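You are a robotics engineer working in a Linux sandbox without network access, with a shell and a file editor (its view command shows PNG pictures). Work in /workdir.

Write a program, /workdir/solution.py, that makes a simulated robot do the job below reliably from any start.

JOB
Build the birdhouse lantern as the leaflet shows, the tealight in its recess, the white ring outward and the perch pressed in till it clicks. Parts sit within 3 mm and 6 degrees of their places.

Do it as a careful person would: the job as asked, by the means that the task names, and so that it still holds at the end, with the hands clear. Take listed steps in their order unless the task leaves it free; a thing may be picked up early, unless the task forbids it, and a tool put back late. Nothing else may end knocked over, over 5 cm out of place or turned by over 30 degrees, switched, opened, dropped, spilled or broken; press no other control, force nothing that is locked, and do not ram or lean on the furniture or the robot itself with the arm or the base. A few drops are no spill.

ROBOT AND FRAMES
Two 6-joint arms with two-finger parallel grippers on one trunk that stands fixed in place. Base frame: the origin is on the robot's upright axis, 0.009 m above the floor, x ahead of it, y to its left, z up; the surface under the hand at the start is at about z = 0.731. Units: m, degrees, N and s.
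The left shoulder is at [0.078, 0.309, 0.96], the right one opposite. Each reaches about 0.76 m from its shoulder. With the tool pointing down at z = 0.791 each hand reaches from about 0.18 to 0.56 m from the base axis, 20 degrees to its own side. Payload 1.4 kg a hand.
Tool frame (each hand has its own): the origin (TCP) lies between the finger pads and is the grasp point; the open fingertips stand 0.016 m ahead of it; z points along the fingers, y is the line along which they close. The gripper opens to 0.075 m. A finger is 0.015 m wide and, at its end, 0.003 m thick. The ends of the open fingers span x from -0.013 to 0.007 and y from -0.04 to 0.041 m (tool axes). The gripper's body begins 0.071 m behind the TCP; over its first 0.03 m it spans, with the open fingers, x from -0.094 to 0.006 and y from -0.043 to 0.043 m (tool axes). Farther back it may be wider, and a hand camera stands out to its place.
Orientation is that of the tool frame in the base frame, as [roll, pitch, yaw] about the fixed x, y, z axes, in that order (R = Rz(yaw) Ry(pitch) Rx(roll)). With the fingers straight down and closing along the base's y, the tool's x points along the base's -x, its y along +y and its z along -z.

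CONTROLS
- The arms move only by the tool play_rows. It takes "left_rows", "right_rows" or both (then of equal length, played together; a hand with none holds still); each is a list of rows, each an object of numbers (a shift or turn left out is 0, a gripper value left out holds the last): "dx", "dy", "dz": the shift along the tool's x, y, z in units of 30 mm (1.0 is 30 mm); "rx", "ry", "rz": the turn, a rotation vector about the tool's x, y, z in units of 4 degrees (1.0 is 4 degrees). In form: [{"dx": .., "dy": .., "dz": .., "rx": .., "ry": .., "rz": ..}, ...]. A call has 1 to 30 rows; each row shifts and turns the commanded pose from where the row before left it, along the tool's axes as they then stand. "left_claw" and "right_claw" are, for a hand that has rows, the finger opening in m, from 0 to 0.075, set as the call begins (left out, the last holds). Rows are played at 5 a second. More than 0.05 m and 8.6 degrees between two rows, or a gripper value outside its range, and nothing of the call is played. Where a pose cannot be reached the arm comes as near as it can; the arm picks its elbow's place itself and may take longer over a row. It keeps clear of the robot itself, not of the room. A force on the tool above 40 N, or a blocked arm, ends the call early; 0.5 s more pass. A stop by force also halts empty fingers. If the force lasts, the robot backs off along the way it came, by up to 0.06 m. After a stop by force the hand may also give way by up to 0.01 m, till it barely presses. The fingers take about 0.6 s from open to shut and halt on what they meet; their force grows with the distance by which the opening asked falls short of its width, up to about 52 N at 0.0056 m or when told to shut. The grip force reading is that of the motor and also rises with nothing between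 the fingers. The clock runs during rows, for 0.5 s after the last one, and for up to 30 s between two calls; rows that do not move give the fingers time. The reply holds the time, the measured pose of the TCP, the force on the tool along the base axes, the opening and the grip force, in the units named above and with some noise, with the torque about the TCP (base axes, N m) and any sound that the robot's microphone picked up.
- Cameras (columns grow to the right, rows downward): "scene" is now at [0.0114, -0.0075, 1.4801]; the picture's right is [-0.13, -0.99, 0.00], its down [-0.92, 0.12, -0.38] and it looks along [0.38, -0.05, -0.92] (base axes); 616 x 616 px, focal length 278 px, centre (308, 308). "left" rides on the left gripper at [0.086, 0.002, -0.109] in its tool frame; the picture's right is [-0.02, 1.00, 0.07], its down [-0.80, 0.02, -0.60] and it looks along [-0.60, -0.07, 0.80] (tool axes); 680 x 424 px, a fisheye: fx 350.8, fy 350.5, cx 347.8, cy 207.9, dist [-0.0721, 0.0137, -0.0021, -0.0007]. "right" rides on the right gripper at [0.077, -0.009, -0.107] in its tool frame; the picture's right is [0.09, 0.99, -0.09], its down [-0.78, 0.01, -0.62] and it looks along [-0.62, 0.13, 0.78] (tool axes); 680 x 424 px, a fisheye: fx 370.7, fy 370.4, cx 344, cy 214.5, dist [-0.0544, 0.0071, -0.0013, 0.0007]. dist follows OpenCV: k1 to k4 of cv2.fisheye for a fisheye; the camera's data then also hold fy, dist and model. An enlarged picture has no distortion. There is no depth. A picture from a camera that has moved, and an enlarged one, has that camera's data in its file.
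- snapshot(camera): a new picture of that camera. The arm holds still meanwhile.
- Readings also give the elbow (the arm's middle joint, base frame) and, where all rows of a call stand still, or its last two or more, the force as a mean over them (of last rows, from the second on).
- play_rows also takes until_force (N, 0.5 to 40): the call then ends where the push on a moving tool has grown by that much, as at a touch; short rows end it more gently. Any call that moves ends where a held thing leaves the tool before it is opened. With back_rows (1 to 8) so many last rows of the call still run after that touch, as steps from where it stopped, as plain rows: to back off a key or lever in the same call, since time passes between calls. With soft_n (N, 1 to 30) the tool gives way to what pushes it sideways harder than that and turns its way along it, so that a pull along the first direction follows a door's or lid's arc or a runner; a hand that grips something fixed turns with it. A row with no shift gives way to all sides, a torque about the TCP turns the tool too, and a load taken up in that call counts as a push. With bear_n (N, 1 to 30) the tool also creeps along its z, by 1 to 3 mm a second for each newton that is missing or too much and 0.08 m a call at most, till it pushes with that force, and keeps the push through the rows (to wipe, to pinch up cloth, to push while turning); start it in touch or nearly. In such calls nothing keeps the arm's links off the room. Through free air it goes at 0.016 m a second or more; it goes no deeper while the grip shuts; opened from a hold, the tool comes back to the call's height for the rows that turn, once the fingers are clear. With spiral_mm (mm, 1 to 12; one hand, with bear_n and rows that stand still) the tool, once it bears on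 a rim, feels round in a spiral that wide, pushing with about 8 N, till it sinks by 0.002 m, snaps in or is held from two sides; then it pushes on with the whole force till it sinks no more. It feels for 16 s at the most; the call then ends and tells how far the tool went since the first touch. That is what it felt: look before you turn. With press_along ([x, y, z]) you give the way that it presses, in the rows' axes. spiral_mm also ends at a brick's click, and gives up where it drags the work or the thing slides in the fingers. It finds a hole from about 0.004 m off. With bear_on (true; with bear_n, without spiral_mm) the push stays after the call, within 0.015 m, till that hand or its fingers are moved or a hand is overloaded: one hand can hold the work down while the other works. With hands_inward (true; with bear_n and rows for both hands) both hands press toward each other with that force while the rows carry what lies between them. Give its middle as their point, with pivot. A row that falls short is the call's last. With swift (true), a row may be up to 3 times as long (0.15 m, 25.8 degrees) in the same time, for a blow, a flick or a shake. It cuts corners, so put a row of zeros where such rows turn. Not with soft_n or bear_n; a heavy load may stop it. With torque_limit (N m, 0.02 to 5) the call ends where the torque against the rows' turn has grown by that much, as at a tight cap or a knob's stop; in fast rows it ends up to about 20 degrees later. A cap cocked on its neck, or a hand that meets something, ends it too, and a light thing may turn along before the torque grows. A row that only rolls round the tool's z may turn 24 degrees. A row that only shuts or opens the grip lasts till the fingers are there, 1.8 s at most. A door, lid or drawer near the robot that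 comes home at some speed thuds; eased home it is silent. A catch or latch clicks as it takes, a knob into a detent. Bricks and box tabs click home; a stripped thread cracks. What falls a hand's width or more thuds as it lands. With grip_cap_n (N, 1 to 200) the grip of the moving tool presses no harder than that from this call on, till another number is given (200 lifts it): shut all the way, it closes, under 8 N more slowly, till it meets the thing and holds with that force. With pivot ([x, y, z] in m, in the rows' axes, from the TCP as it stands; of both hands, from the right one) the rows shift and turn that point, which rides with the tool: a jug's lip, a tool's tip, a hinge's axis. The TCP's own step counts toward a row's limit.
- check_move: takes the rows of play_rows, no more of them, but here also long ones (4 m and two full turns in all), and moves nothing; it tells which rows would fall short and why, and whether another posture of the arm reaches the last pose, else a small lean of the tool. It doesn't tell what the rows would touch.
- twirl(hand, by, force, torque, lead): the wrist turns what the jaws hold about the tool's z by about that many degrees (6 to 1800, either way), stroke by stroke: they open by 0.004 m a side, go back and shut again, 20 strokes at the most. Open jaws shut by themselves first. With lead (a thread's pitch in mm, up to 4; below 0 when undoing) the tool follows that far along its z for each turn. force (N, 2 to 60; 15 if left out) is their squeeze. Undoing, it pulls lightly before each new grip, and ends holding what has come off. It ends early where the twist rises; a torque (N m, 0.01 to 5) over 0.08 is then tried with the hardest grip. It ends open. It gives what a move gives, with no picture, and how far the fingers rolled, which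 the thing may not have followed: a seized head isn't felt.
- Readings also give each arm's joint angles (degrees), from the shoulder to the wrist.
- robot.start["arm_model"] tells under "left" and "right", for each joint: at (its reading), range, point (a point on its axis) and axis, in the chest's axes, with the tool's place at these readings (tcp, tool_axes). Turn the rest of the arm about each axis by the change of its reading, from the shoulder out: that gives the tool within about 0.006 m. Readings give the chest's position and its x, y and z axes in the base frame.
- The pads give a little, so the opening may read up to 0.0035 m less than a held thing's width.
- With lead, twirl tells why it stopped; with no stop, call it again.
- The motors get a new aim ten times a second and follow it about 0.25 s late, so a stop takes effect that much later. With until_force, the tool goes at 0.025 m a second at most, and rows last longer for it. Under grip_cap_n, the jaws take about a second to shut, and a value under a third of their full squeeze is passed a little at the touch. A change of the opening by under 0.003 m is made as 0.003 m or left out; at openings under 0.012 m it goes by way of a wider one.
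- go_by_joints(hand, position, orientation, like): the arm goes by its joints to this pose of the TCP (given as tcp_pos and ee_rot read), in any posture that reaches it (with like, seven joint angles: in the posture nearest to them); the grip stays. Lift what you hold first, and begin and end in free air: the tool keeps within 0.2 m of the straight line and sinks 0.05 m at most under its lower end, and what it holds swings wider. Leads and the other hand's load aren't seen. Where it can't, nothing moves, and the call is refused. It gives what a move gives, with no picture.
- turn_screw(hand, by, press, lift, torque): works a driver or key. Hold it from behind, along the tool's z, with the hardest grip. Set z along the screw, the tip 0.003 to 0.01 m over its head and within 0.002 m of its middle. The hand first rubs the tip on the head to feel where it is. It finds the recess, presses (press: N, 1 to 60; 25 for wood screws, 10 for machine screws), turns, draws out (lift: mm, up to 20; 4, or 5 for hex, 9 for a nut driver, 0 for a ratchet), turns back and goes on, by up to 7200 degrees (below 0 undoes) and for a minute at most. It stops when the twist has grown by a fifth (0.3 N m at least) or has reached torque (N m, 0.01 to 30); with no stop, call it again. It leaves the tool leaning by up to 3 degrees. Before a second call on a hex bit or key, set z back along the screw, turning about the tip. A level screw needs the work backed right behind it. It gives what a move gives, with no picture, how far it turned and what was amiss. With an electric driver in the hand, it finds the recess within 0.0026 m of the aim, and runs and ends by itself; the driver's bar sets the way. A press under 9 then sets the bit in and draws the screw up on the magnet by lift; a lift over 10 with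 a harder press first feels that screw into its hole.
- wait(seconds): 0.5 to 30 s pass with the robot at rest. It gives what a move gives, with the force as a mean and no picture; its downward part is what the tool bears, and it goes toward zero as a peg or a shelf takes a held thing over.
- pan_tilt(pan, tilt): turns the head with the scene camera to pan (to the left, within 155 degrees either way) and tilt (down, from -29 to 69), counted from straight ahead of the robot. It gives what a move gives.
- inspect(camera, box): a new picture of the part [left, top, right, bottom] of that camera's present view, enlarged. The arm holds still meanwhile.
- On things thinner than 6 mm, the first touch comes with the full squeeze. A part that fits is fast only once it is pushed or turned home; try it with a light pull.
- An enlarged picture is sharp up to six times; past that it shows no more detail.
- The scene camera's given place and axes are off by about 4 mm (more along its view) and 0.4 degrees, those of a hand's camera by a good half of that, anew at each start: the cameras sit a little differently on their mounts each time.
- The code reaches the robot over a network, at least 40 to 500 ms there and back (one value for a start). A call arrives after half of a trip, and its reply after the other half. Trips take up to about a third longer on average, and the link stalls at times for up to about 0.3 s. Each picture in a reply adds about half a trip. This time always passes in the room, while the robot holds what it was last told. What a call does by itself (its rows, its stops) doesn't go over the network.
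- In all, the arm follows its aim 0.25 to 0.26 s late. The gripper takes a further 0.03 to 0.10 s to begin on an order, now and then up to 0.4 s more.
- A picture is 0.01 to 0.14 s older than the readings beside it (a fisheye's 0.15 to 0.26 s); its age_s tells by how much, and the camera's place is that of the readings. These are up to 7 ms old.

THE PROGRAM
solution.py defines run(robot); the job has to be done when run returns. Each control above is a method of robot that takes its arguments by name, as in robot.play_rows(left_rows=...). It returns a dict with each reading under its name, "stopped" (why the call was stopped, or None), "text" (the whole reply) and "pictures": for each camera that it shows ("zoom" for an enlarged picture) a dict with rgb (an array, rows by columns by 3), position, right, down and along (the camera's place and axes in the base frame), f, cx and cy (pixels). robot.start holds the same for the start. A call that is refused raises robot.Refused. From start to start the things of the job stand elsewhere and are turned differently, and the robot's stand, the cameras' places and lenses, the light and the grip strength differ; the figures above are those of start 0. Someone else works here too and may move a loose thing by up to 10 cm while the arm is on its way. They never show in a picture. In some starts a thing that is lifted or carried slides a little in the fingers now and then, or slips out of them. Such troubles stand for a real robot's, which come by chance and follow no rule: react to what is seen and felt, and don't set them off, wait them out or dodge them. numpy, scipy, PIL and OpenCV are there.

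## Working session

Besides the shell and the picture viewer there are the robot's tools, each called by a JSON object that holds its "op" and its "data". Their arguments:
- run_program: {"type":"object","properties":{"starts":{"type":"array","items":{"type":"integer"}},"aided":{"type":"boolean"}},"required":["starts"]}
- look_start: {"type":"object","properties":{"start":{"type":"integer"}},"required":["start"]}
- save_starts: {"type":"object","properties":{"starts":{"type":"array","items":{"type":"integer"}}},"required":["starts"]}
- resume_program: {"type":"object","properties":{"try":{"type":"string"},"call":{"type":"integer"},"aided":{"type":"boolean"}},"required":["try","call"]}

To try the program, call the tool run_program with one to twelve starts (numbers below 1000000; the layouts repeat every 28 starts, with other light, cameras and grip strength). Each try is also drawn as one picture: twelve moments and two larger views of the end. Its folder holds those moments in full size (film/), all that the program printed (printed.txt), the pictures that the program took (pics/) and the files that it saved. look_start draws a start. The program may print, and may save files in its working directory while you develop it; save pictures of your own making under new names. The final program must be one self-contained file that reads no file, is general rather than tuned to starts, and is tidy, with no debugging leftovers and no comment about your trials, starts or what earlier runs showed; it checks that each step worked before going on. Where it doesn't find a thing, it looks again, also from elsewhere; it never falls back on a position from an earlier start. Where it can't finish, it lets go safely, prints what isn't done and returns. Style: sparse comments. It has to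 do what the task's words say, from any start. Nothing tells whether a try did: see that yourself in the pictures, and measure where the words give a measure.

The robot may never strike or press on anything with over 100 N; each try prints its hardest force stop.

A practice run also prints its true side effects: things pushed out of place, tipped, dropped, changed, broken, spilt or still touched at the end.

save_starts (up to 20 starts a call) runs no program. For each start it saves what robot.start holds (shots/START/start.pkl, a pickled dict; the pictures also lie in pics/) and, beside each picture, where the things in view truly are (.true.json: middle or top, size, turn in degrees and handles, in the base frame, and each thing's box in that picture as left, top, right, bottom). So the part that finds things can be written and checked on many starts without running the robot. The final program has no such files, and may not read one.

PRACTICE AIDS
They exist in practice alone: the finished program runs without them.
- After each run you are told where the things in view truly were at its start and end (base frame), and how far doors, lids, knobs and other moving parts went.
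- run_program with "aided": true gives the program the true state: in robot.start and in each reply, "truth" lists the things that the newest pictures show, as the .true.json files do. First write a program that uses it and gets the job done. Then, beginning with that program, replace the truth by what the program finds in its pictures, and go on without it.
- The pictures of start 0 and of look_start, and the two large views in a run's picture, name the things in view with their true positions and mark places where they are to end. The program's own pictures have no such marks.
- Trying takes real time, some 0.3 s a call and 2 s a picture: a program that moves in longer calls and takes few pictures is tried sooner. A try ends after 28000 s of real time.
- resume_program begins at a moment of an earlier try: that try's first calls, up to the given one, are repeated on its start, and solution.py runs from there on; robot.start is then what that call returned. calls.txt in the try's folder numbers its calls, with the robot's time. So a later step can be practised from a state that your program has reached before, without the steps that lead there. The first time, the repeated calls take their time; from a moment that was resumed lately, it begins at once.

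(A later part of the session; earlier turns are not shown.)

```bash
cd /workdir && cat src/i_job.py
```

```text
# ---------------------------------------------------------------- the job

ORDER = ("tealight", "post", "low wall", "entrance wall", "gable wall", "perch", "roof", "bird")
TIPS = {"post": [(0, 0, -11)], "low wall": [(-34, 0, 0), (34, 0, 0)], "gable wall": [(-42, 0, 0), (42, 0, 0)],
        "entrance wall": [(-42, 0, 0), (42, 0, 0)], "roof": [(0, -42, 53), (0, 42, 53)], "perch": [(7, 0, 0)]}
PECKS = np.array([(0, 0)] * 4 + [(0, 1), (0, -1), (1, 0), (-1, 0), (0, 0), (0, 0), (0, 2), (0, -2)]) * 0.0006
MOST_SETBACKS, MOST_REPEATS, MOST_DRAGS, MOST_PUSH = 30, 6, 10, 31


def squeeze_for(part):
    return 6 if part.kind == "tealight" else 200


def tips_of(part):
    """The points of a part that go into its place first."""
    return np.array(TIPS.get(part.kind, [(0, 0, 0)])) * part.scale / 1000


def draggable(part):
    return not (part.parent or part.askew or part.kind in ("post", "bird") and lean_of(part.T) < 45 * DEG)


def sits_in(part):
    miss = gap(part.home, part.seat)
    return norm(miss[:3]) < 0.0026 and norm(miss[3:] * (1, 1, part.kind != "tealight")) < 6 * DEG


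class Job:
    def __init__(self, robot):
        self.site = Site(robot)
        self.planner, self.mishaps = Planner(self.site), (Trouble, robot.Refused, ValueError)
        self.order, self.floor, self.front, self.hold = list(ORDER), None, 0, None
        self.drags, self.hunts = collections.Counter(), collections.Counter()

    # ---- where things belong

    def seats(self, kind):
        """The places for parts of that kind, each as the group of its equally good seats."""
        front, (wall,), (roof,) = self.front, self.site.all_of("entrance wall"), self.site.all_of("roof")
        parent = {"perch": wall, "bird": roof}.get(kind, self.floor)
        spots = {
            "tealight": [[(0, 0, 10.5, yaw) for yaw in range(0, 360, 45)]],
            "post": [[(x, y, 16, 180 + 90 * k)] for k, (x, y) in enumerate(SOCKETS)],
            "low wall": [[(x, 0, 16, yaw) for yaw in (90, -90)] for x in (50, -50)],
            "entrance wall": [[(0, 42 * front, 16, 90 + 90 * front)]],
            "gable wall": [[(0, -42 * front, 16, yaw) for yaw in (0, 180)]],
            "perch": [[(0, -2, 40, 90)]],
            "roof": [[(0, 0, 87.3, yaw) for yaw in (0, 180)]],
            "bird": [[(0, 0, 63.8, 0 if wall.T[:3, 0] @ roof.T[:3, 0] > 0 else 180)]],
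        }[kind]
        rolls = pose(R=turn(np.arange(0, 360, 60 if kind == "perch" else 360)[:, None] * DEG * X))
        return [[Part(kind, spot(*place, parent.scale) @ roll, parent.scale, parent) for place in group for roll in rolls]
                for group in spots]

    def house(self):
        return self.site.riders(self.floor)

    def loose(self, kind):
        return [part for part in self.site.all_of(kind) if self.floor not in part.chain]

    def free_seats(self, kind):
        return [group for group in self.seats(kind)
                if all(norm(part.origin - group[0].origin) > 0.01 for part in self.house() if part.kind == kind)]

    def next_plan(self, kind):
        loose, free = self.loose(kind), self.free_seats(kind)
        table = self.planner.plans([p for p in loose if p.held] or [p for p in loose if not p.lost] or loose, free)
        matchings = [[row[k] for row, k in zip(table, order)] for order in itertools.permutations(range(len(free)), len(table))]
        return min(min(matchings, key=lambda plans: sum(min(p.cost, 15) for p in plans)), key=lambda p: p.cost)

    def rehearse(self, front, limit=np.inf):
        """The cost of the last steps with the entrance on that side of the floor, as far as it is under the limit."""
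        self.front, total = front, 0
        before = [(part, part.parent, part.seat) for part in self.site.parts]
        for kind in self.order[3:]:
            if total < limit:
                plan = self.next_plan(kind)
                total += min(plan.cost, STUCK_COST, plan.placing + (8 if draggable(plan.part) else np.inf))
            (part,), seat = self.site.all_of(kind), self.seats(kind)[0][0]
            part.parent, part.seat = seat.parent, seat.seat
        for part, parent, seat in before:
            part.parent, part.seat = parent, seat
        self.front = 0
        return total

    # ---- moving and taking

    def travel(self, arm, T):
        if norm(gap(arm.T, T)) > 0.002:
            if arm.play(self.planner.route(arm, T))["stopped"] or not alike(arm.T, T, 0.03):
                self.planner.snags[arm] += 1
                raise Trouble(f"the {arm.hand} arm met something on its way")
            self.planner.snags[arm] = 0
            arm.aim = nudged(arm.aim, 0.3 * gap(arm.aim, arm.read))

    def make_way(self, arm, focus, stations):
        """Sends the other hand to where it can watch the focus while this one goes through the stations."""
        self.travel(arm.other, self.planner.lookout(arm.other, focus, np.array([arm.T, *stations])))

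    def park(self):
        for arm in sorted(self.site.arms, key=lambda arm: -arm.origin[2]):
            swing, lift = (35, -5) if arm.load else (82, -20)
            self.travel(arm, tool_at(arm.hand, np.array([swing * SIDE[arm.hand], lift, -2 - lift, -20, 0, 0]) * DEG))

    def close_in(self, arm, part):
        """Looks at a part that the arm is about to touch. Any wall in a rack may have come to lean the other way."""
        if part.held:
            seen = self.site.look([part], self.site.arms, False, [part])
        else:
            group = self.site.riders(part.chain[-1])
            seen = self.site.look(group, [arm], True, [p for p in group if p is part or p.kind in WALLS and p.home is None])
            if part.parent and seen.get(part.chain[-1], 1) < LIKELY:
                raise Trouble(f"the {part.chain[-1].kind} is not where it was")
        if seen.get(part, 0) < SEEN:
            self.miss(part, f"the {part.kind} is not where it was")

    def miss(self, part, reason):
        if part.held:
            self.hunts[part] += 1
        elif part.kind in RESTS:
            part.lose()
        raise Trouble(reason)

    def clasp(self, arm, part, grasps, k, skew):
        """Brings the open fingers round the part and shuts them."""
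        def goal(short=0.0):
            T = self.planner.floored(grasps.skewed(part, k, *skew)[0])
            return T @ pose(-Z * short) if held else backed(T, short)

        held, yaw, opening, self.hold = part.held, skew[0], grasps.skewed(part, k, *skew)[1], grasps.T[k]
        if opening < arm.opening:
            arm.grip(opening)
        self.travel(arm, goal(STANDOFF))
        arm.grip(opening)
        planned = goal()
        self.close_in(arm, part)
        in_reach = alike(arm.T, goal(STANDOFF), 0.025) and min(joint_room(arm.hand, goal(d)) for d in (0, 0.025)) > DEG
        if not in_reach or skew[1] and not alike(planned, goal(), 0.006):
            raise Surprise(f"the {part.kind} has shifted")
        arm.move(goal(0.025))
        self.site.look([part], self.site.arms if held else [arm], False)
        arm.steer(goal())
        if abs(yaw) > 6 * DEG:
            arm.grip(0, 7)
        arm.grip(0, squeeze_for(part))
        if not max(grasps.widths[k] - 0.0045, 0.001) < arm.opening < grasps.widths[k] + 0.004 + 0.03 * abs(yaw):
            self.miss(part, f"the fingers missed the {part.kind}")
        if part.kind in WALLS and not held:
            part.chain[-1].put(skewed(part.chain[-1].T, apply(part.T, grasps.contacts[k]), yaw))

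    def take(self, arm, part, grasps, k, skew=(0, 0)):
        self.clasp(arm, part, grasps, k, skew)
        part.lodge(arm, inverse(self.planner.floored(part.T @ self.hold)) @ part.T)
        self.hunts[part] = 0

    def lift(self, arm, part):
        """Raises the part clear of where it stood, also if it hangs lower in the hand than planned."""
        height = part.corners[:, 2].min() + LIFT
        arm.move(shifted(arm.T, Z * LIFT), 0.007)
        for seat, *_ in self.seats(part.kind):
            self.draw_back(arm, seat)
        try:
            self.check_hold(arm)
        finally:
            if (short := height - part.corners[:, 2].min()) > 0.005:
                arm.move(shifted(arm.T, Z * min(short, LIFT)), 0.007)

    def fetch(self, plan):
        """Picks the part up and passes it on as planned. Gives the arm that then holds it."""
        arm, part, grasps = plan.arm, plan.part, plan.grasps
        self.hold = grasps.T[plan.holds[0]]
        if part.parent is not arm:
            places = [part] if plan.meetings else [part, plan.seat]
            self.make_way(arm, entry_of(plan.seat), [place.T @ self.hold for place in places])
            self.take(arm, part, grasps, plan.holds[0], plan.skew)
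            self.lift(arm, part)
        for k, meeting in zip(plan.holds[1:], plan.meetings):
            self.make_way(arm, meeting[:3, 3], [meeting])
            self.travel(arm, meeting)
            self.take(arm.other, part, grasps, k)
            arm.grip(arm.opening + SPARE)
            arm.move(arm.T @ pose(-Z * STANDOFF))
            arm = arm.other
            self.check_hold(arm)
        return arm

    def check_hold(self, arm, setting=()):
        """Finds how the part sits in the hand: by its own camera, or by all of them in a setting of other parts."""
        part = arm.load
        seen = self.site.look([*setting, part], self.site.arms if setting else [arm], bool(setting), [part])
        if seen.get(part, 1) < SEEN or not alike(inverse(part.seat), self.hold, 0.01):
            raise Surprise(f"the {part.kind} does not sit in the hand as planned")

    # ---- rearranging

    def shove(self, plan):
        """Slides a thing over the bench, gripping a part that stands in it."""
        arm, part, root = plan.arm, plan.part, plan.part.chain[-1]
        grip = inverse(root.T) @ part.T @ plan.grasps.T[plan.holds[0]]
        self.make_way(arm, root.middle, slide_way(root.T, plan.seat.T) @ grip)
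        self.clasp(arm, part, plan.grasps, plan.holds[0], plan.skew)
        start = arm.T
        for T in slide_way(root.T, plan.seat.T)[1:] @ inverse(root.T) @ start:
            arm.move(T, 0.003)
        root.put(slide_way(root.T, arm.T @ inverse(start) @ root.T)[-1])
        arm.play([nudged(arm.aim, 0.7 * gap(arm.aim, arm.read))])
        arm.grip(arm.opening + SPARE)
        arm.move(backed(arm.T, STANDOFF))
        self.review()

    def rearrange(self, root, burden, bearable, movable=frozenset()):
        """Shoves a thing to where the coming steps are easier, or first a movable one out of its way. Tells whether it did."""
        if self.drags[root] >= MOST_DRAGS or any(arm.load for arm in self.site.arms) or burden(np.inf) < bearable:
            return False
        if not (plan := self.planner.shove(root, burden, movable)):
            return False
        way = slide_way(root.T, plan.seat.T)
        if blockers := self.planner.in_way(root, way):
            thing, points = blockers.pop(), apply(way, root.shape.points * root.scale)
            moved = (self.shelve(thing) if thing.kind == "roof"
                     else self.rearrange(thing, lambda _: STUCK_COST * (thing.distance(points).min() < 0.018), 1))
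            return moved or self.rearrange(root, burden, bearable, movable - {thing})
        self.drags[root] += 1
        self.planner.goals.append(plan.seat.T)
        self.shove(plan)
        return True

    def shelve(self, roof):
        """Lays the roof on the post rack, if that is empty and in reach. Tells whether it did."""
        (rack,) = self.site.all_of("post rack")
        seats = [Part("roof", spot(x, y, 16, yaw, rack.scale), rack.scale, rack)
                 for x, y, yaw in grid((0, -15, 15), (0, -15, 15), (0, 180))]
        with self.site.without({rack}):
            seats = list(itertools.compress(seats, self.planner.roomy(roof, np.array([seat.T for seat in seats]))))
        if self.loose("post") or not seats or not np.isfinite((plan := self.planner.plans([roof], [seats])[0][0]).cost):
            return False
        self.carry_out(plan)
        return True

    def set_down(self, arm, place):
        part = arm.load
        self.make_way(arm, place.origin, [place.T @ self.hold])
        self.travel(arm, shifted(place.T, Z * HOVER) @ inverse(part.seat))
        self.check_hold(arm, [self.floor])
        self.release(arm, place)
        self.close_in(arm, part)

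    def release(self, arm, place):
        arm.steer(shifted(place.T, Z * 0.006) @ inverse(arm.load.seat))
        arm.move(shifted(place.T, -Z * 0.002) @ inverse(arm.load.seat), 0.002)
        arm.load.lodge(place.parent, place.seat)
        arm.grip(arm.opening + SPARE)
        arm.move(backed(arm.T, STANDOFF))

    def lay_aside(self, arm):
        """Lays the arm's load on the bench however it hangs in the fingers."""
        part, place = arm.load, self.planner.free_place(arm)
        above = shifted(place.T, Z * HOVER) @ inverse(part.seat)
        self.make_way(arm, place.origin, [above])
        self.travel(arm, shifted(above, Z * 0.02))
        if arm.move(shifted(above, Z * (0.006 - HOVER)), 0.004, until_force=12)["stopped"]:
            place = part.at(shifted(part.T, Z * 0.002))
        self.release(arm, place)
        part.lose()

    def drag(self, arm, part, T, shift, force):
        """Slides a part over the bench with the shut fingers, which press down with that force."""
        start = part.middle
        self.make_way(arm, part.middle, [T, swept(arm.hand, T, shift)])
        arm.grip(0)
        self.travel(arm, shifted(T, Z * HOVER))
        for height in (0.008, 0.002):
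            self.close_in(arm, part)
            arm.steer(shifted(T, part.middle - start + Z * height))
        lead = lead_for(arm.hand, arm.read, -force * Z) - np.r_[Z, 0 * Z] * 0.003
        arm.play(nudged(arm.aim, np.linspace(0.2, 1, 5)[:, None] * lead))
        arm.play(swept(arm.hand, arm.aim, np.linspace(0, 1, 30)[:, None] * shift))
        arm.play(nudged(arm.aim, np.linspace(0.2, 1, 5)[:, None] * gap(arm.aim, shifted(arm.read, Z * HOVER))))
        part.lodge(None, shifted(part.seat, shift))
        self.review()

    def bring_nearer(self, plan):
        """Slides the part to where it is easier to take. Tells whether there was such a place."""
        part, planner = plan.part, self.planner
        if not draggable(part) or plan.cost <= plan.placing + DRAG_COST + 1 or self.drags[part] >= MOST_DRAGS:
            return False
        home, grasps, rather_on_top = part.seat, Grasps(part), part.kind == "tealight" or self.drags[part] % 2 == 1

        def after(shift, cost):
            part.seat = shifted(home, shift)
            result, part.seat = cost(), home
            return result + 10 * norm(shift)

        def picking():
            return min(planner.picks(arm, part, grasps)[0].min() for arm in self.site.arms)

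        best, choice = plan.cost - 1, None
        for shift in sorted(planner.shifts(part), key=lambda shift: after(shift, picking))[:8]:
            cost = DRAG_COST + after(shift, lambda: self.next_plan(part.kind).cost)
< truncated lines 302-318 >
...ft) + 0.7 * norm(shift))[:8]:
            cost, arm, T, force = self.planner.drag(rack, shift, self.drags[rack] < MOST_DRAGS)
            if np.isfinite(cost):
                self.drags[rack] += 1
                self.drag(arm, rack, T, shift, force)
                return True
        return False

    # ---- putting in

    def aim_for(self, seat):
        """Sets a wall's seat between the grooves as the posts truly stand."""
        if seat.kind in WALLS:
            posts = [part for part in self.house() if part.kind == "post"]
            grooves = np.concatenate([post.place([(0.008, 0, 0.08), (0, 0.008, 0.08)]) for post in posts])
            a, b = (grooves[norm(grooves - tip).argmin()] for tip in apply(seat.T, tips_of(seat)))
            seat.put(upright((a + b) / 2 - Z * depth_of(seat), np.arctan2(*(b - a)[1::-1])))

    def watch(self, arm, seat, touching=False):
        """Looks at the house and the held part. Gives how far the part's tips are from their places.

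        The perch is mostly hidden at its hole, so it counts as firm in the hand.
        """
        part, firm = arm.load, seat.kind == "perch"
        seen = self.site.look([*self.house(), part], self.site.arms, not touching, [] if firm else [part], touching)
        self.aim_for(seat)
        misses = apply(part.T, tips_of(part)) - apply(seat.T, tips_of(part))
        self.site.reckon()
        if max(seen.pop(part, 0), firm) < SEEN:
            self.miss(part, f"the {part.kind} is not to be seen in the hand")
        if max(seen.values(), default=0) < SEEN:
            raise Trouble("the house is not where it was")
        if not alike(inverse(part.seat), self.hold, 0.013):
            raise Surprise(f"the {part.kind} has slid in the hand")
        return misses

    def peck(self, arm, seat):
        """Lines the held part up with its place and sets it a little way in, again and again till it goes.

        Small misses correct the aim. Large ones come from sliding off after the touch, so they hardly count.
        """
        part, depth, way = arm.load, depth_of(seat), way_out(seat)
        across = 2 * np.array([np.cross(Z, way), Z]) if part.kind == "perch" else seat.T[:3, :2].T
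        dip, drift = min(0.007, 0.8 * depth), np.zeros(3)
        for offset in PECKS:
            aside, tips = offset @ across - drift, apply(part.seat, tips_of(part))
            arm.steer(tool_for(part, seat, depth + 0.005), tips)
            self.watch(arm, seat)
            arm.steer(shifted(tool_for(part, seat, depth + 0.0015), aside), tips, 0.0003, 6)
            inside = shifted(tool_for(part, seat, depth - dip), aside)
            for _ in range(2):
                if met := arm.move(inside, 0.0012, until_force=7)["stopped"]:
                    arm.ease(*unit(across))
                    arm.move(shifted(arm.T, -way * 0.002), 0.001)
                misses = self.watch(arm, seat, True)
                sunk = depth - (misses @ way).max()
                if sunk > 0.4 * dip:
                    return
                slip = np.cross(way, np.cross(misses.mean(0), way))
                drift = 0.8 * drift + 0.5 * slip * np.exp(-(norm(slip) / 0.0022) ** 2)
                if met or sunk < 0.001:
                    break
                inside = shifted(arm.T, way * (sunk - dip))
            arm.move(shifted(arm.T, way * 0.005), 0.003)
        raise Trouble(f"the {part.kind} does not go in")

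    def lower(self, arm, seat, slide):
        """Takes the part down into its place in stages, easing it sideways where it binds."""
        part, depth = arm.load, depth_of(seat)
        self.make_way(arm, entry_of(seat), [tool_for(part, seat, height) for height in (0, depth + HOVER)])
        self.travel(arm, tool_for(part, seat, depth + HOVER))
        self.watch(arm, seat)
        self.peck(arm, seat)
        for height in np.arange(depth - 0.02, slide + 0.008, -0.022):
            arm.ease(seat.T[:3, 1])
            arm.move(tool_for(part, seat, height), 0.005, until_force=9)
        for _ in range(5):
            arm.move(tool_for(part, seat, slide - 0.0005), 0.003, until_force=9)
            if self.watch(arm, seat, True)[:, 2].max() < slide + 0.0025:
                return
            arm.ease(seat.T[:3, 0], seat.T[:3, 1])
        raise Trouble(f"the {part.kind} sticks")

    def centre_roof(self, arm):
        """Nothing guides the roof along its ridge, so the open hand round it or the bird slides it to the middle.

        The scene camera tells the roof's direction well, and the height at which it rests gives its distance.
        """
        (roof,), opening = self.site.all_of("roof"), arm.opening
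        for _ in range(8):
            self.site.look(self.house(), [], True, [roof])
            ridge, sight = self.floor.T[:3, 1], roof.middle - self.site.head.origin
            roof.put(shifted(roof.T, sight * (roof.home[2, 3] - roof.seat[2, 3]) / sight[2]))
            off = (roof.origin - self.floor.origin) @ ridge
            if not 0.0011 < abs(off) < 0.012:
                break
            arm.grip(0)
            arm.steer(shifted(arm.T, -off * ridge), within=0.0003)
            arm.grip(opening)

    def back_up(self, arm, seat):
        """Sets the arm's shut fingers against the gable wall, right behind the perch. Gives their place on it."""
        (wall,), way = self.site.all_of("gable wall"), way_out(seat)
        cost, T = self.planner.backing(arm, seat, [*self.site.things, arm.other])
        if not np.isfinite(cost):
            raise Trouble("the house can't be held from behind")
        back = Body(inverse(wall.T) @ T, wall)
        arm.grip(0)
        self.travel(arm, shifted(back.T, -way * HOVER))
        self.watch(arm.other, seat)
        arm.steer(shifted(back.T, -way * 0.0015))
        return back

    def squeeze(self, arm, seat, back):
        """Lets both hands push harder and harder along the perch's line. Tells whether it clicked."""
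        arms, ways = (arm, arm.other), np.outer((-1, 1), way_out(seat))
        for step in range(30):
            if step % 3 == 2:
                self.watch(arm, seat, True)
            errors = np.array([gap(arm.T, tool_for(arm.load, seat, 0)), gap(arm.other.T, back.T)])
            errors[:, :3] -= ways * (errors[:, :3] * ways).sum() / 2
            reply = arm.play(*([nudged(a.aim, 0.7 * error + lead_for(a.hand, a.read, 1.8 * way))]
                               for a, error, way in zip(arms, errors, ways)))
            if "click" in reply["text"] or "snap" in reply["text"]:
                return True
            if reply["stopped"] or (arm.force - arm.other.force) @ ways[1] > 2 * MOST_PUSH:
                break
        return False

    def press(self, arm, seat):
        """Pushes the perch home while the other hand backs the house."""
        part, depth, way = arm.load, depth_of(seat), way_out(seat)
        shown = shifted(tool_for(part, seat, depth + HOVER), Z * SHOWN)
        self.make_way(arm, (shown @ part.seat)[:3, 3], [shown])
        self.travel(arm, shown)
        self.check_hold(arm, self.house())
        self.travel(arm, tool_for(part, seat, depth + HOVER))
        back = self.back_up(arm.other, seat)
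        try:
            self.peck(arm, seat)
            clicked = self.squeeze(arm, seat, back)
        finally:
            arm.play(*(nudged(a.aim, np.linspace(0.1, 1, 10)[:, None] * gap(a.aim, a.read)) for a in (arm, arm.other)))
            arm.other.move(shifted(arm.other.T, -way * HOVER))
        if not clicked:
            raise Trouble("the perch did not click")

    def draw_back(self, arm, seat):
        """Takes a held part that is at its place out of it again."""
        if arm.load:
            way, step = way_out(seat), gap(arm.load.T, drawn_out(seat, depth_of(seat) + HOVER))[:3]
            if step @ way > 0 and norm(np.cross(step, way)) < 0.02:
                arm.move(shifted(arm.T, way * (step @ way)), 0.006)

    def put_in(self, arm, seat, slide):
        part = arm.load
        try:
            if part.kind == "perch":
                self.press(arm, seat)
            else:
                self.lower(arm, seat, slide)
        except Trouble:
            self.draw_back(arm, seat)
            raise
        part.lodge(seat.parent, seat.seat, seat.seat)
        arm.grip(arm.opening + SPARE - 0.003)
        if part.kind in ("roof", "bird"):
            self.centre_roof(arm)
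        arm.move(backed(arm.T, 0.035))
        for again in (False, True):
            if again:
                part.seat = seat.seat
                self.make_way(arm.other, part.middle, [])
            seen = self.site.look(self.house(), self.site.arms, again, [part])
            if part.kind == "perch" or seen.get(part, 0) > SEEN and all(map(sits_in, part.chain[:-1])):
                return
        self.miss(part, f"the {part.kind} did not stay in its place")

    # ---- searching

    def surveys(self, first):
        """The given survey, then those that the hands' cameras make from above the bench."""
        yield first
        for arm in [arm for arm in self.site.arms if not arm.load]:
            for swing in (20, -15, -50):
                with contextlib.suppress(Trouble):
                    self.travel(arm, tool_at(arm.hand, np.array([swing * SIDE[arm.hand], 22, -8, -14, 0, 0]) * DEG))
                    yield from self.site.glance(arm)
            self.park()

    def hunt(self, part, scene):
        """Searches for a lost part, first in the scene camera's survey. Each search in a row is more thorough."""
        enough = LIKELY + 0.12 * self.hunts[part]
        self.hunts[part] += 1
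        found, traces = [(FOUND, None)], Traces(self.site, scene, part.kind) if part.haunts else None
        for survey in self.surveys(scene):
            survey.traces = traces
            for batch in survey.sightings(part):
                found = best_first(found + batch)
                if found[0][0] > enough:
                    return found[0][1]
        return found[0][1]

    def review(self):
        """Backs off and finds out how things stand."""
        for arm in self.site.arms:
            if not arm.load and arm.squeezing and arm.opening > 0.001:
                arm.grip(arm.opening + 0.012)
        self.park()
        scene = self.site.recheck()
        for part in [part for part in self.site.parts if part.lost]:
            if (self.hunts[part] < 2 or part.kind == self.undone()[0]) and (match := self.hunt(part, scene)):
                part.lodge(match.parent, match.seat)
                part.askew, part.signs = match.askew, match.signs
                scene.blockers.append(part)

    # ---- the course of the work

    def step(self, kind):
        """Does the next thing that gets a part of this kind nearer to its place."""
        for arm in self.site.arms:
            if arm.load and arm.load.kind != kind and not (arm.load.kind == "roof" and self.shelve(arm.load)):
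                self.lay_aside(arm)
                raise Trouble(f"the {kind} has to go in first")
        if all(part.lost for part in self.loose(kind)):
            raise Trouble(f"the {kind} is not to be found")
        rack = next((part.parent for part in self.loose(kind) if part.parent and not part.held), None)
        burden = functools.partial(self.planner.burden, rack, kind)
        movable = {self.floor, *self.loose("roof")} if kind in WALLS else set()
        if rack and self.rearrange(rack, burden, 18 if self.drags[rack] else 8, movable):
            return
        if kind in WALLS[1:] and not self.front:
            if self.rearrange(self.floor, lambda limit: min(self.rehearse(front, limit) for front in (1, -1)), 24):
                return
            self.front = min((1, -1), key=self.rehearse)
        plan = self.next_plan(kind)
        if self.bring_nearer(plan):
            return
        if not np.isfinite(plan.cost) or plan.part.held and self.hunts[plan.part] > 2:
            if plan.part.held:
                self.lay_aside(plan.part.parent)
            elif not plan.part.parent:
                plan.part.lose()
            raise Trouble(f"there is no way to take the {kind} to its place")
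        self.carry_out(plan)

    def carry_out(self, plan):
        try:
            arm = self.fetch(plan)
            if self.floor in plan.seat.chain:
                self.put_in(arm, plan.seat, plan.slide)
                self.planner.flops.clear()
            else:
                self.set_down(arm, plan.seat)
        except Trouble as trouble:
            if not isinstance(trouble, Surprise):
                self.planner.flops.append(self.hold)
            raise

    def undone(self):
        return [kind for kind in self.order if not self.floor or self.loose(kind)]

    def prepare(self):
        """The two high walls are one step. One that is hard to reach goes first, while the other can still move the rack."""
        self.park()
        self.site.find_kit()
        self.floor = self.site.parts[0]
        self.order[3:5] = sorted(ORDER[3:5], key=lambda kind: -max(self.planner.strain(*self.site.all_of(kind)), 16))
        for arm in self.site.arms:
            self.site.calibrate(arm)

    def build(self):
        setbacks, sure = collections.Counter(), not any(part.lost for part in self.site.parts)
        while self.undone() or not sure:
            try:
                if sure:
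                    self.step(self.undone()[0])
                    sure = bool(self.undone())
                else:
                    self.review()
                    sure = True
            except self.mishaps as mishap:
                print("Setback:", mishap)
                setbacks[str(mishap)] += 1
                if setbacks[str(mishap)] > MOST_REPEATS or setbacks.total() > MOST_SETBACKS:
                    raise
                sure = isinstance(mishap, Surprise)

    def tidy(self):
        """Puts back the racks that had to be emptied away from their places."""
        for rack in [thing for thing in self.drags if thing.kind.endswith("rack")]:
            while self.planner.astray(rack):
                if self.drags[rack] > MOST_DRAGS + 2 or not self.put_back(rack):
                    raise Trouble(f"the {rack.kind} can't be put back")
                self.build()

    def stand_down(self):
        """Empties the hands and takes them clear of the bench."""
        for arm in self.site.arms:
            with contextlib.suppress(*self.mishaps):
                if arm.load:
                    self.lay_aside(arm)
                elif arm.squeezing:
                    arm.grip(arm.opening + 0.012)
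        with contextlib.suppress(*self.mishaps):
            self.park()


def run(robot):
    job = Job(robot)
    try:
        job.prepare()
        job.build()
        job.tidy()
    except job.mishaps as mishap:
        print("Giving up:", mishap)
    finally:
        job.stand_down()
    print("Not in place: " + ", ".join(job.undone()) if job.undone() else "The lantern is built.")
```

```bash
cd /workdir && cat src/d_fit.py && cat src/c_kit.py
```

```text
# ---------------------------------------------------------------- fitting shapes to pictures

# hue, its range (degrees), and the least and most saturation
COLOURS = {"red": (2, 16, 0.52, 1), "yellow": (44, 14, 0.62, 1), "green": (94, 28, 0.4, 1), "teal": (158, 32, 0.3, 1),
           "blue": (220, 18, 0.34, 1), "brown": (24, 16, 0.28, 0.66), "white": (0, 180, 0, 0.48)}


def paint_map(rgb, colour):
    hue, reach, pale, full = COLOURS[colour]
    h, s, v = np.moveaxis(cv2.cvtColor(rgb.astype(np.float32) / 255, cv2.COLOR_RGB2HSV), -1, 0)
    if colour == "white":
        return np.clip((full - s) / 0.42, 0, 1) * np.clip((v - 0.35) / 0.55, 0, 1)
    misses = [(abs(wrap(h - hue, 360)) - reach) / 10, (pale - s) / 0.12, (s - full) / 0.12, (0.15 - v) / 0.1]
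    return np.clip(1 - functools.reduce(np.maximum, misses), 0, 1)


def sample(image, uv):
    flat = uv.reshape(len(uv), -1, 2).astype(np.float32)
    values = cv2.remap(image, flat, None, cv2.INTER_LINEAR, borderMode=cv2.BORDER_REPLICATE)
    return values.reshape(uv.shape[:-1] + image.shape[2:])


class Track:
    """The edges of one part that one picture should show."""

    def __init__(self, view, part, blockers=(), most=None):
        self.view, self.part = view, part
        edges = part.shape.edges
        sight = unit(part.local(view.origin) - edges[:, 0])
        along, a, b = np.einsum("ni,nki->kn", sight, unit(edges[:, 1:]))
        sharp = (edges[:, 2] * edges[:, 3]).sum(1) < 0.8
        k = np.flatnonzero(np.where(sharp, np.maximum(a, b) > 0.05, a * b < 0) & (abs(along) < 0.98))
        k = k[view.sees(part.place(edges[k, 0]), 2)]
        if most and len(k):
            run = np.cumsum(norm(edges[k, 1]))
            k = k[np.unique(np.searchsorted(run, np.arange(most) * 0.618 % 1 * run[-1]))]
        for other in blockers:
            k = k[~other.hides(part.place(edges[k, 0]), view.origin)]
        self.edges, self.outline, self.colours = edges[k], (a * b < 0)[k], part.shape.colours[k]
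        self.density = view.density(part.middle)
        self.support, self.extent = 0.0, (2 * norm(edges[k, 1]) * np.sqrt(1 - along[k] ** 2)).sum()

    def image_edges(self):
        """Pixels of the edge pieces, their half lengths, and normals that point off the part."""
        middle, half, a, b = self.edges.transpose(1, 0, 2)
        uv, end, outside = self.view.project(self.part.place([middle, middle + half, middle + 1e-4 * (a + b)]))
        normal = unit(end - uv)[:, ::-1] * (1, -1)
        return uv, end - uv, normal * np.where((normal * (outside - uv)).sum(1) < 0, -1, 1)[:, None]

    def search(self, spread):
        """Looks across each edge piece for changes of colour, about spread (m) to either side."""
        self.spread = max(spread * self.density, 0.8)
        self.uv, half, self.normal = self.image_edges()
        step = max(0.5, self.spread / 6)
        count = int(3 * self.spread / step) + 4
        steps = np.arange(-count, count + 1) * step
        probes = (self.uv[:, None, None] + steps[:, None, None] * self.normal[:, None, None]
                  + np.linspace(-0.7, 0.7, 5)[:, None] * half[:, None, None])
        profile = sample(self.view.colours, probes).mean(2)
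        slope = norm(profile[:, 2:] - profile[:, :-2])
        before, here, after = slope[:, :-2], slope[:, 1:-1], slope[:, 2:]
        peak = (here >= before) & (here > after)
        self.offsets = steps[2:-2] + step / 2 * (after - before) / np.maximum(2 * here - before - after, 1e-6) * peak
        self.strength = peak * here ** 2 / (here ** 2 + 2.5 ** 2) * np.sqrt(np.minimum(here, 30) / 30)
        self.length = np.minimum(norm(half) / self.density / 0.0025, 1)

    def misses(self):
        """How far each piece is from its likeliest edge, and the weight of that."""
        moved = self.view.project(self.part.place(self.edges[:, 0])) - self.uv
        misses = self.offsets - (moved * self.normal).sum(1)[:, None]
        odds = self.strength * np.exp(-0.5 * (misses / self.spread) ** 2)
        self.hits = np.minimum(odds.max(1) / 0.3, 1)
        self.support = np.average(self.hits, weights=self.length)
        share = odds.max(1) / (odds.sum(1) + 0.08)
        weights = share * self.length / (self.spread ** 2 + (4e-4 * self.density) ** 2)
        return misses[np.arange(len(misses)), odds.argmax(1)], weights

    def flow(self, body):
        """How the pieces move in the picture for a step of the body."""
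        sign = (body in self.part.chain) - (body in self.view.chain)
        if not sign:
            return np.zeros((len(self.edges), 2, 6))
        points = self.part.place(self.edges[:, 0])
        moved = self.view.project(points + 1e-5 * np.eye(3)[:, None]) - self.view.project(points)
        pull = sign * moved.transpose(1, 2, 0) / 1e-5
        return np.concatenate([pull, np.cross((points - body.origin)[:, None], pull)], -1)

    def rates(self, body):
        return np.einsum("ni,nij->nj", self.normal, self.flow(body))

    def paint(self):
        """The share of the outline that has the part's own colour just inside it."""
        uv, _, normal = self.image_edges()
        inside = uv - normal * max(1.5, 0.0012 * self.density)
        shares = [np.maximum(paint_map(sample(self.view.rgb, inside[None, k]), colour)[0], 0.75 * (colour == "white"))
                  for colour in COLOURS if (k := self.outline & (self.colours == colour)).any()]
        return np.concatenate(shares).mean() if shares else 1.0


def fit(tracks, doubts, spreads, homes=None):
    """Moves the bodies in doubts till the tracks lie on their pictures' edges; gives their new covariance.

    A key of doubts is a body, or a tuple of bodies that share a covariance. homes holds the seats that the doubts
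    are centred on, where these aren't the present ones.
    """
    bodies = [body for key in doubts for body in (key if isinstance(key, tuple) else [key])]
    homes = [Body((homes or {}).get(b, b.seat), b.parent) for b in bodies]
    H = prior = np.linalg.inv(block_diag(*doubts.values()))
    tracks = [t for t in tracks if len(t.edges)]
    for spread in spreads if tracks else ():
        for track in tracks:
            track.search(spread / 1000)
        J = np.vstack([np.hstack([t.rates(b) for b in bodies]) for t in tracks])
        for _ in range(4):
            miss, weights = np.hstack([t.misses() for t in tracks])
            away = gap(np.array([home.T for home in homes]), np.array([b.T for b in bodies])).ravel()
            H = prior + J.T @ (J * weights[:, None])
            for body, step in zip(bodies, np.linalg.solve(H, J.T @ (weights * miss) - prior @ away).reshape(-1, 6)):
                body.put(nudged(body.T, step))
    return np.linalg.inv(H)


def harmonics(double):
    return [part for wave in (double, double ** 2) for part in (wave.real, wave.imag)]


def edge_field(view):
    """The picture's edge directions, as complex numbers with twice their angle, and how clear they are."""
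    double = sum((cv2.Sobel(plane, -1, 1, 0, scale=1 / 8) + 1j * cv2.Sobel(plane, -1, 0, 1, scale=1 / 8)) ** 2
                 for plane in cv2.split(view.colours))
    power = abs(double)
    return double / (power + 1e-6), power / (power + 3.0 ** 2) * (np.minimum(power, 400) / 400) ** 0.15


class Chart:
    """A picture's edge directions and paints, prepared for sliding outlines over them."""

    def __init__(self, view):
        directions, clarity = edge_field(view)
        layers = itertools.chain((wave * clarity for wave in harmonics(directions)), (paint_map(view.rgb, c) for c in COLOURS))
        self.layers = np.array([np.int8(np.round(127 * cv2.GaussianBlur(layer, (0, 0), 1.2))) for layer in layers])
        self.view, self.padded, self.border, self.spots = view, self.layers, 0, {}

    def slide(self, tracks, reach):
        """How well the tracks agree with the picture at each shift of up to reach pixels."""
        if self.border < 2 * reach:
            self.border = 2 * reach + 8
            self.padded = np.pad(self.layers, ((0, 0), (self.border,) * 2, (self.border,) * 2))
        windows = sliding_window_view(self.padded, (2 * reach + 1,) * 2, (1, 2))
        terms = []
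        for track in tracks:
            uv, _, normal = track.image_edges()
            for layer, weights in enumerate(harmonics((normal @ (1, 1j)) ** 2)):
                terms.append(np.c_[np.full(len(uv), layer), uv, weights / 2])
            for layer, colour in enumerate(COLOURS, 4):
                k = track.outline & (track.colours == colour)
                for side, weight in ((-1.5, 0.6), (2.5, -0.3)) if k.any() else ():
                    terms.append(np.c_[np.full(k.sum(), layer), uv[k] + side * normal[k], np.full(k.sum(), weight)])
        terms = np.concatenate(terms)
        terms = terms[np.all((terms[:, 1:3] > -reach) & (terms[:, 1:3] < self.view.size - 1 + reach), 1)]
        layer, u, v = np.round(terms[:, :3] + np.array([0, 1, 1]) * (self.border - reach)).astype(int).T
        total = np.einsum("n,nij->ij", np.float32(terms[:, 3] / 127), windows[layer, v, u])
        return total / max(sum(len(t.edges) for t in tracks), 30)

    def patches(self, colour, width, count=400):
        """The pixels where the clearest patches of that colour and about that width are."""
        if (colour, width) not in self.spots:
            paint = self.layers[4 + list(COLOURS).index(colour)] / np.float32(127)
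            scores = cv2.GaussianBlur(paint, (0, 0), 0.3 * width) - 0.9 * cv2.GaussianBlur(paint, (0, 0), 0.7 * width)
            v, u = np.nonzero((scores >= cv2.dilate(scores, np.ones((7, 7), np.uint8))) & (scores > 0.03))
            self.spots[colour, width] = np.c_[u, v][np.argsort(-scores[v, u])[:count]]
        return self.spots[colour, width]


@functools.lru_cache(5)
def chart_of(view, factor):
    return Chart(view.shrunk(factor))


def search(view, parts, body, doubt, blockers=(), span=100):
    """Tries the poses of body that its doubt allows, with the parts about span pixels wide; gives the best score."""
    corners = np.concatenate([p.corners for p in parts])
    width = norm(np.ptp(corners, axis=0)) * 0.75 * view.density(corners.mean(0))
    factor = min(2 ** (round(2 * np.log2(span / width)) / 2), 1)
    chart, home = chart_of(view, factor), body.T
    tracks = [t for p in parts if len((t := Track(chart.view, p, blockers, 30 + 60 // len(parts))).edges)]
    if sum(len(t.edges) for t in tracks) < 6:
        return 0.0
    root = np.linalg.cholesky(doubt)
    flow = np.concatenate([t.flow(body) for t in tracks]) @ root
    shift = flow.mean(0)
    gain = shift.T @ np.linalg.inv(shift @ shift.T + 0.3 * np.eye(2))
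    _, sizes, modes = np.linalg.svd((flow @ (np.eye(6) - gain @ shift)).reshape(-1, 6), full_matrices=False)
    counts = np.round(1.25 * sizes / np.sqrt(len(flow))).astype(int)
    trials = grid(*(np.arange(-n, n + 1) * 2.5 / (n + 0.5) for n in counts))
    reach = int(3 * np.linalg.norm(shift, 2)) + 2
    offsets = grid(*[np.arange(-reach, reach + 1)] * 2)[:, ::-1] @ gain.T
    results = []
    for trial in trials[norm(trials) < 2.6] @ modes @ (np.eye(6) - gain @ shift):
        body.put(nudged(home, root @ trial))
        scores = chart.slide(tracks, reach).ravel() - 0.003 * (norm(offsets) ** 2 + trial @ trial)
        results.append((scores.max(), trial + offsets[scores.argmax()]))
    score, step = max(results, key=lambda result: result[0])
    body.put(nudged(home, root @ step))
    return score


# ---------------------------------------------------------------- the kit, at nominal size (mm)

WALLS = ("low wall", "gable wall", "entrance wall")
SIDEWAYS, LENGTHWAYS = np.array([X, Z, -Y]), np.array([Y, Z, X])
SOCKETS = [(50, 42), (-50, 42), (-50, -42), (50, -42)]
RACK_SOCKETS = [(-80, -33), (-80, 33), (-20, -33), (-20, 33)]
RACK_SLOTS = [(-56, -32), (56, -32), (-56, 32), (56, 32)]
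GABLE = [(-44, 0), (44, 0), (44, 93.1), (0, 124), (-44, 93.1)]
POST = [(-10, -10), (10, -10), (10, -2.5), (5.4, -2.5), (5.4, 2.5), (10, 2.5), (10, 10), (2.5, 10), (2.5, 5.4),
        (-2.5, 5.4), (-2.5, 10), (-10, 10)]
SLOPES = [(-75.8, 5.6), (-75.8, 0), (0, 53.1), (75.8, 0), (75.8, 5.6), (0, 58.8)]
BIRD = [(-30.1, 39.6), (-28, 34.3), (-24.5, 27.8), (-19.5, 21.6), (-14, 17.3), (-9, 15.1), (-2.5, 14.2), (4, 14.9), (9, 16.9),
        (14, 20.6), (17.8, 25.8), (20, 32.3), (20.8, 38.3), (19.5, 42.8), (16, 46.3), (11.3, 48), (7, 46.8), (3.6, 43.3),
        (1, 38.6), (-1.5, 35.1), (-5, 33.3), (-10, 32.9), (-16, 33.9), (-22, 36.3), (-27, 39)]
WING = [(-16.3, 28), (-13, 24), (-7.5, 20.7), (-3.5, 19.7), (1.5, 21.6), (7.2, 25.8), (5, 28.2), (-1.5, 30.2), (-13, 29.3)]
FINGER_FACE = [(6.3, -58), (6.3, 12), (4.3, 14), (-1.7, 14), (-9.1, 11.5), (-27.7, -9), (-52.7, -31), (-94, -58)]
FINGER_BACK = [(3.6, -55), (23.9, -55), (6.3, -11), (2.8, 12), (0.2, 14), (0, 12)]
LEAFLET_FACE = np.array([X, [0, 0.5, 0.866], [0, -0.866, 0.5]])


def heart(height):
    t = np.linspace(2 * np.pi, 0, 28, endpoint=False)
    up = 13 * np.cos(t) - 5 * np.cos(2 * t) - 2 * np.cos(3 * t) - np.cos(4 * t)
    return np.c_[16 * np.sin(t) ** 3, up] * 1.06 + (0, height)


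def board(outline, colour=None, half=2.0):
    return Prism(outline, -half, half, colour, SIDEWAYS)


def rod(diameter, sides, low, high, colour=None):
    return Prism(ring(diameter, sides=sides), low, high, colour, LENGTHWAYS)


def finger(side):
    splay = turn(np.array([2.9, 0, -0.25]) * side * DEG)
    return Shape([Prism(FINGER_FACE, *sorted((-0.5 * side, -2.1 * side)), None, SIDEWAYS @ splay.T),
                  Prism(FINGER_BACK, *sorted((4.3 * side, 6.8 * side)), None, [side * Y, Z, side * X])])


SHAPES = {
    "floor": Shape([Prism(oblong(150, 134, 7), 0, 16, "brown")],
                   [Prism(oblong(13.3, 13.3, centre=c), 3.6, 16) for c in SOCKETS] + [Prism(ring(41), 10.5, 16)]),
    "post rack": Shape([Prism(oblong(210, 110, 6), 0, 16)],
                       [Prism(oblong(13.3, 13.3, centre=c), 3.6, 16) for c in RACK_SOCKETS]
                       + [Prism(ring(7.4, (60, 0), 12), 6, 16)]),
    "wall rack": Shape([Prism(oblong(220, 110, 6), 0, 19)], [Prism(oblong(93, 5.5, centre=c), 5, 19) for c in RACK_SLOTS]),
    "tealight": Shape([Prism(ring(38), 0, 18.6, "white"), Prism(ring(7.4, sides=12), 18.6, 32)]),
    "post": Shape([Prism(POST, 0, 80), Prism(oblong(11.6, 11.6), -11, 0)]),
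    "low wall": Shape([board(oblong(72.4, 80, centre=(0, 40)), "teal")], [board(heart(48))]),
    "gable wall": Shape([board(GABLE, "green")], [board(heart(68))]),
    "entrance wall": Shape([board(GABLE, "yellow")], [board(ring(28.4, (0, 72))), board(ring(6.2, (0, 40), 12))]),
    "perch": Shape([rod(5.45, 12, 0, 6.3), rod(3.6, 12, 6.3, 7.3), rod(16.3, 6, -3.5, -0.55, "red"), rod(15.2, 6, -4.1, 0, "red"),
                    rod(8.2, 12, -24, -4.1), rod(16.15, 6, -39.6, -24.6, "red"), rod(14.9, 6, -40.2, -24, "red")]),
    "roof": Shape([board(SLOPES, "red", 61.8), Prism(oblong(16, 125.8), 53.8, 74.2, "white")],
                  [Prism(ring(7, sides=12), 62, 74.2)]),
    "bird": Shape([board(BIRD, "blue", 6.3), board(WING, None, 6.6), board([(20, 36), (26.3, 38.2), (20, 40.6)], None, 2.5),
                   Prism(ring(6, sides=12), 0, 11), Prism(ring(13, sides=12), 11, 16)]),
    "leaflet": Shape([Prism(oblong(440, 322, centre=(0, 161)), -3, 0, "white", LEAFLET_FACE)],
                     [Prism(oblong(420, 139, centre=(0, up)), -0.5, 0, None, LEAFLET_FACE) for up in (80, 219)]),
    "plate": Shape([Prism(oblong(320, 874), 790, 861), Prism(oblong(80, 80, centre=(-30, 0)), 861, 1400),
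                    *(Prism(ring(90, (60, y), 8), 861, 920) for y in (300, -300))]),
    "finger": finger(1),
    "thumb": finger(-1),
    "palm": Shape([Prism(oblong(100, 90, centre=(-44, 0)), -88, -57), Prism(ring(60, (-44, 0), 12), -195, -88),
                   Prism(oblong(30, 36, centre=(-80, 0)), -112, -88), Prism(oblong(90, 18, centre=(30, 0)), -128, -112),
                   Prism(oblong(36, 44, centre=(96, 0)), -144, -112)]),
}
SYMMETRY = {"floor": 180, "roof": 180, "gable wall": 180, "low wall": 180, "post rack": 180, "tealight": 15}


def spot(x, y, z, yaw, scale):
    return upright(np.array([x, y, z]) * scale / 1000, yaw * DEG)
```

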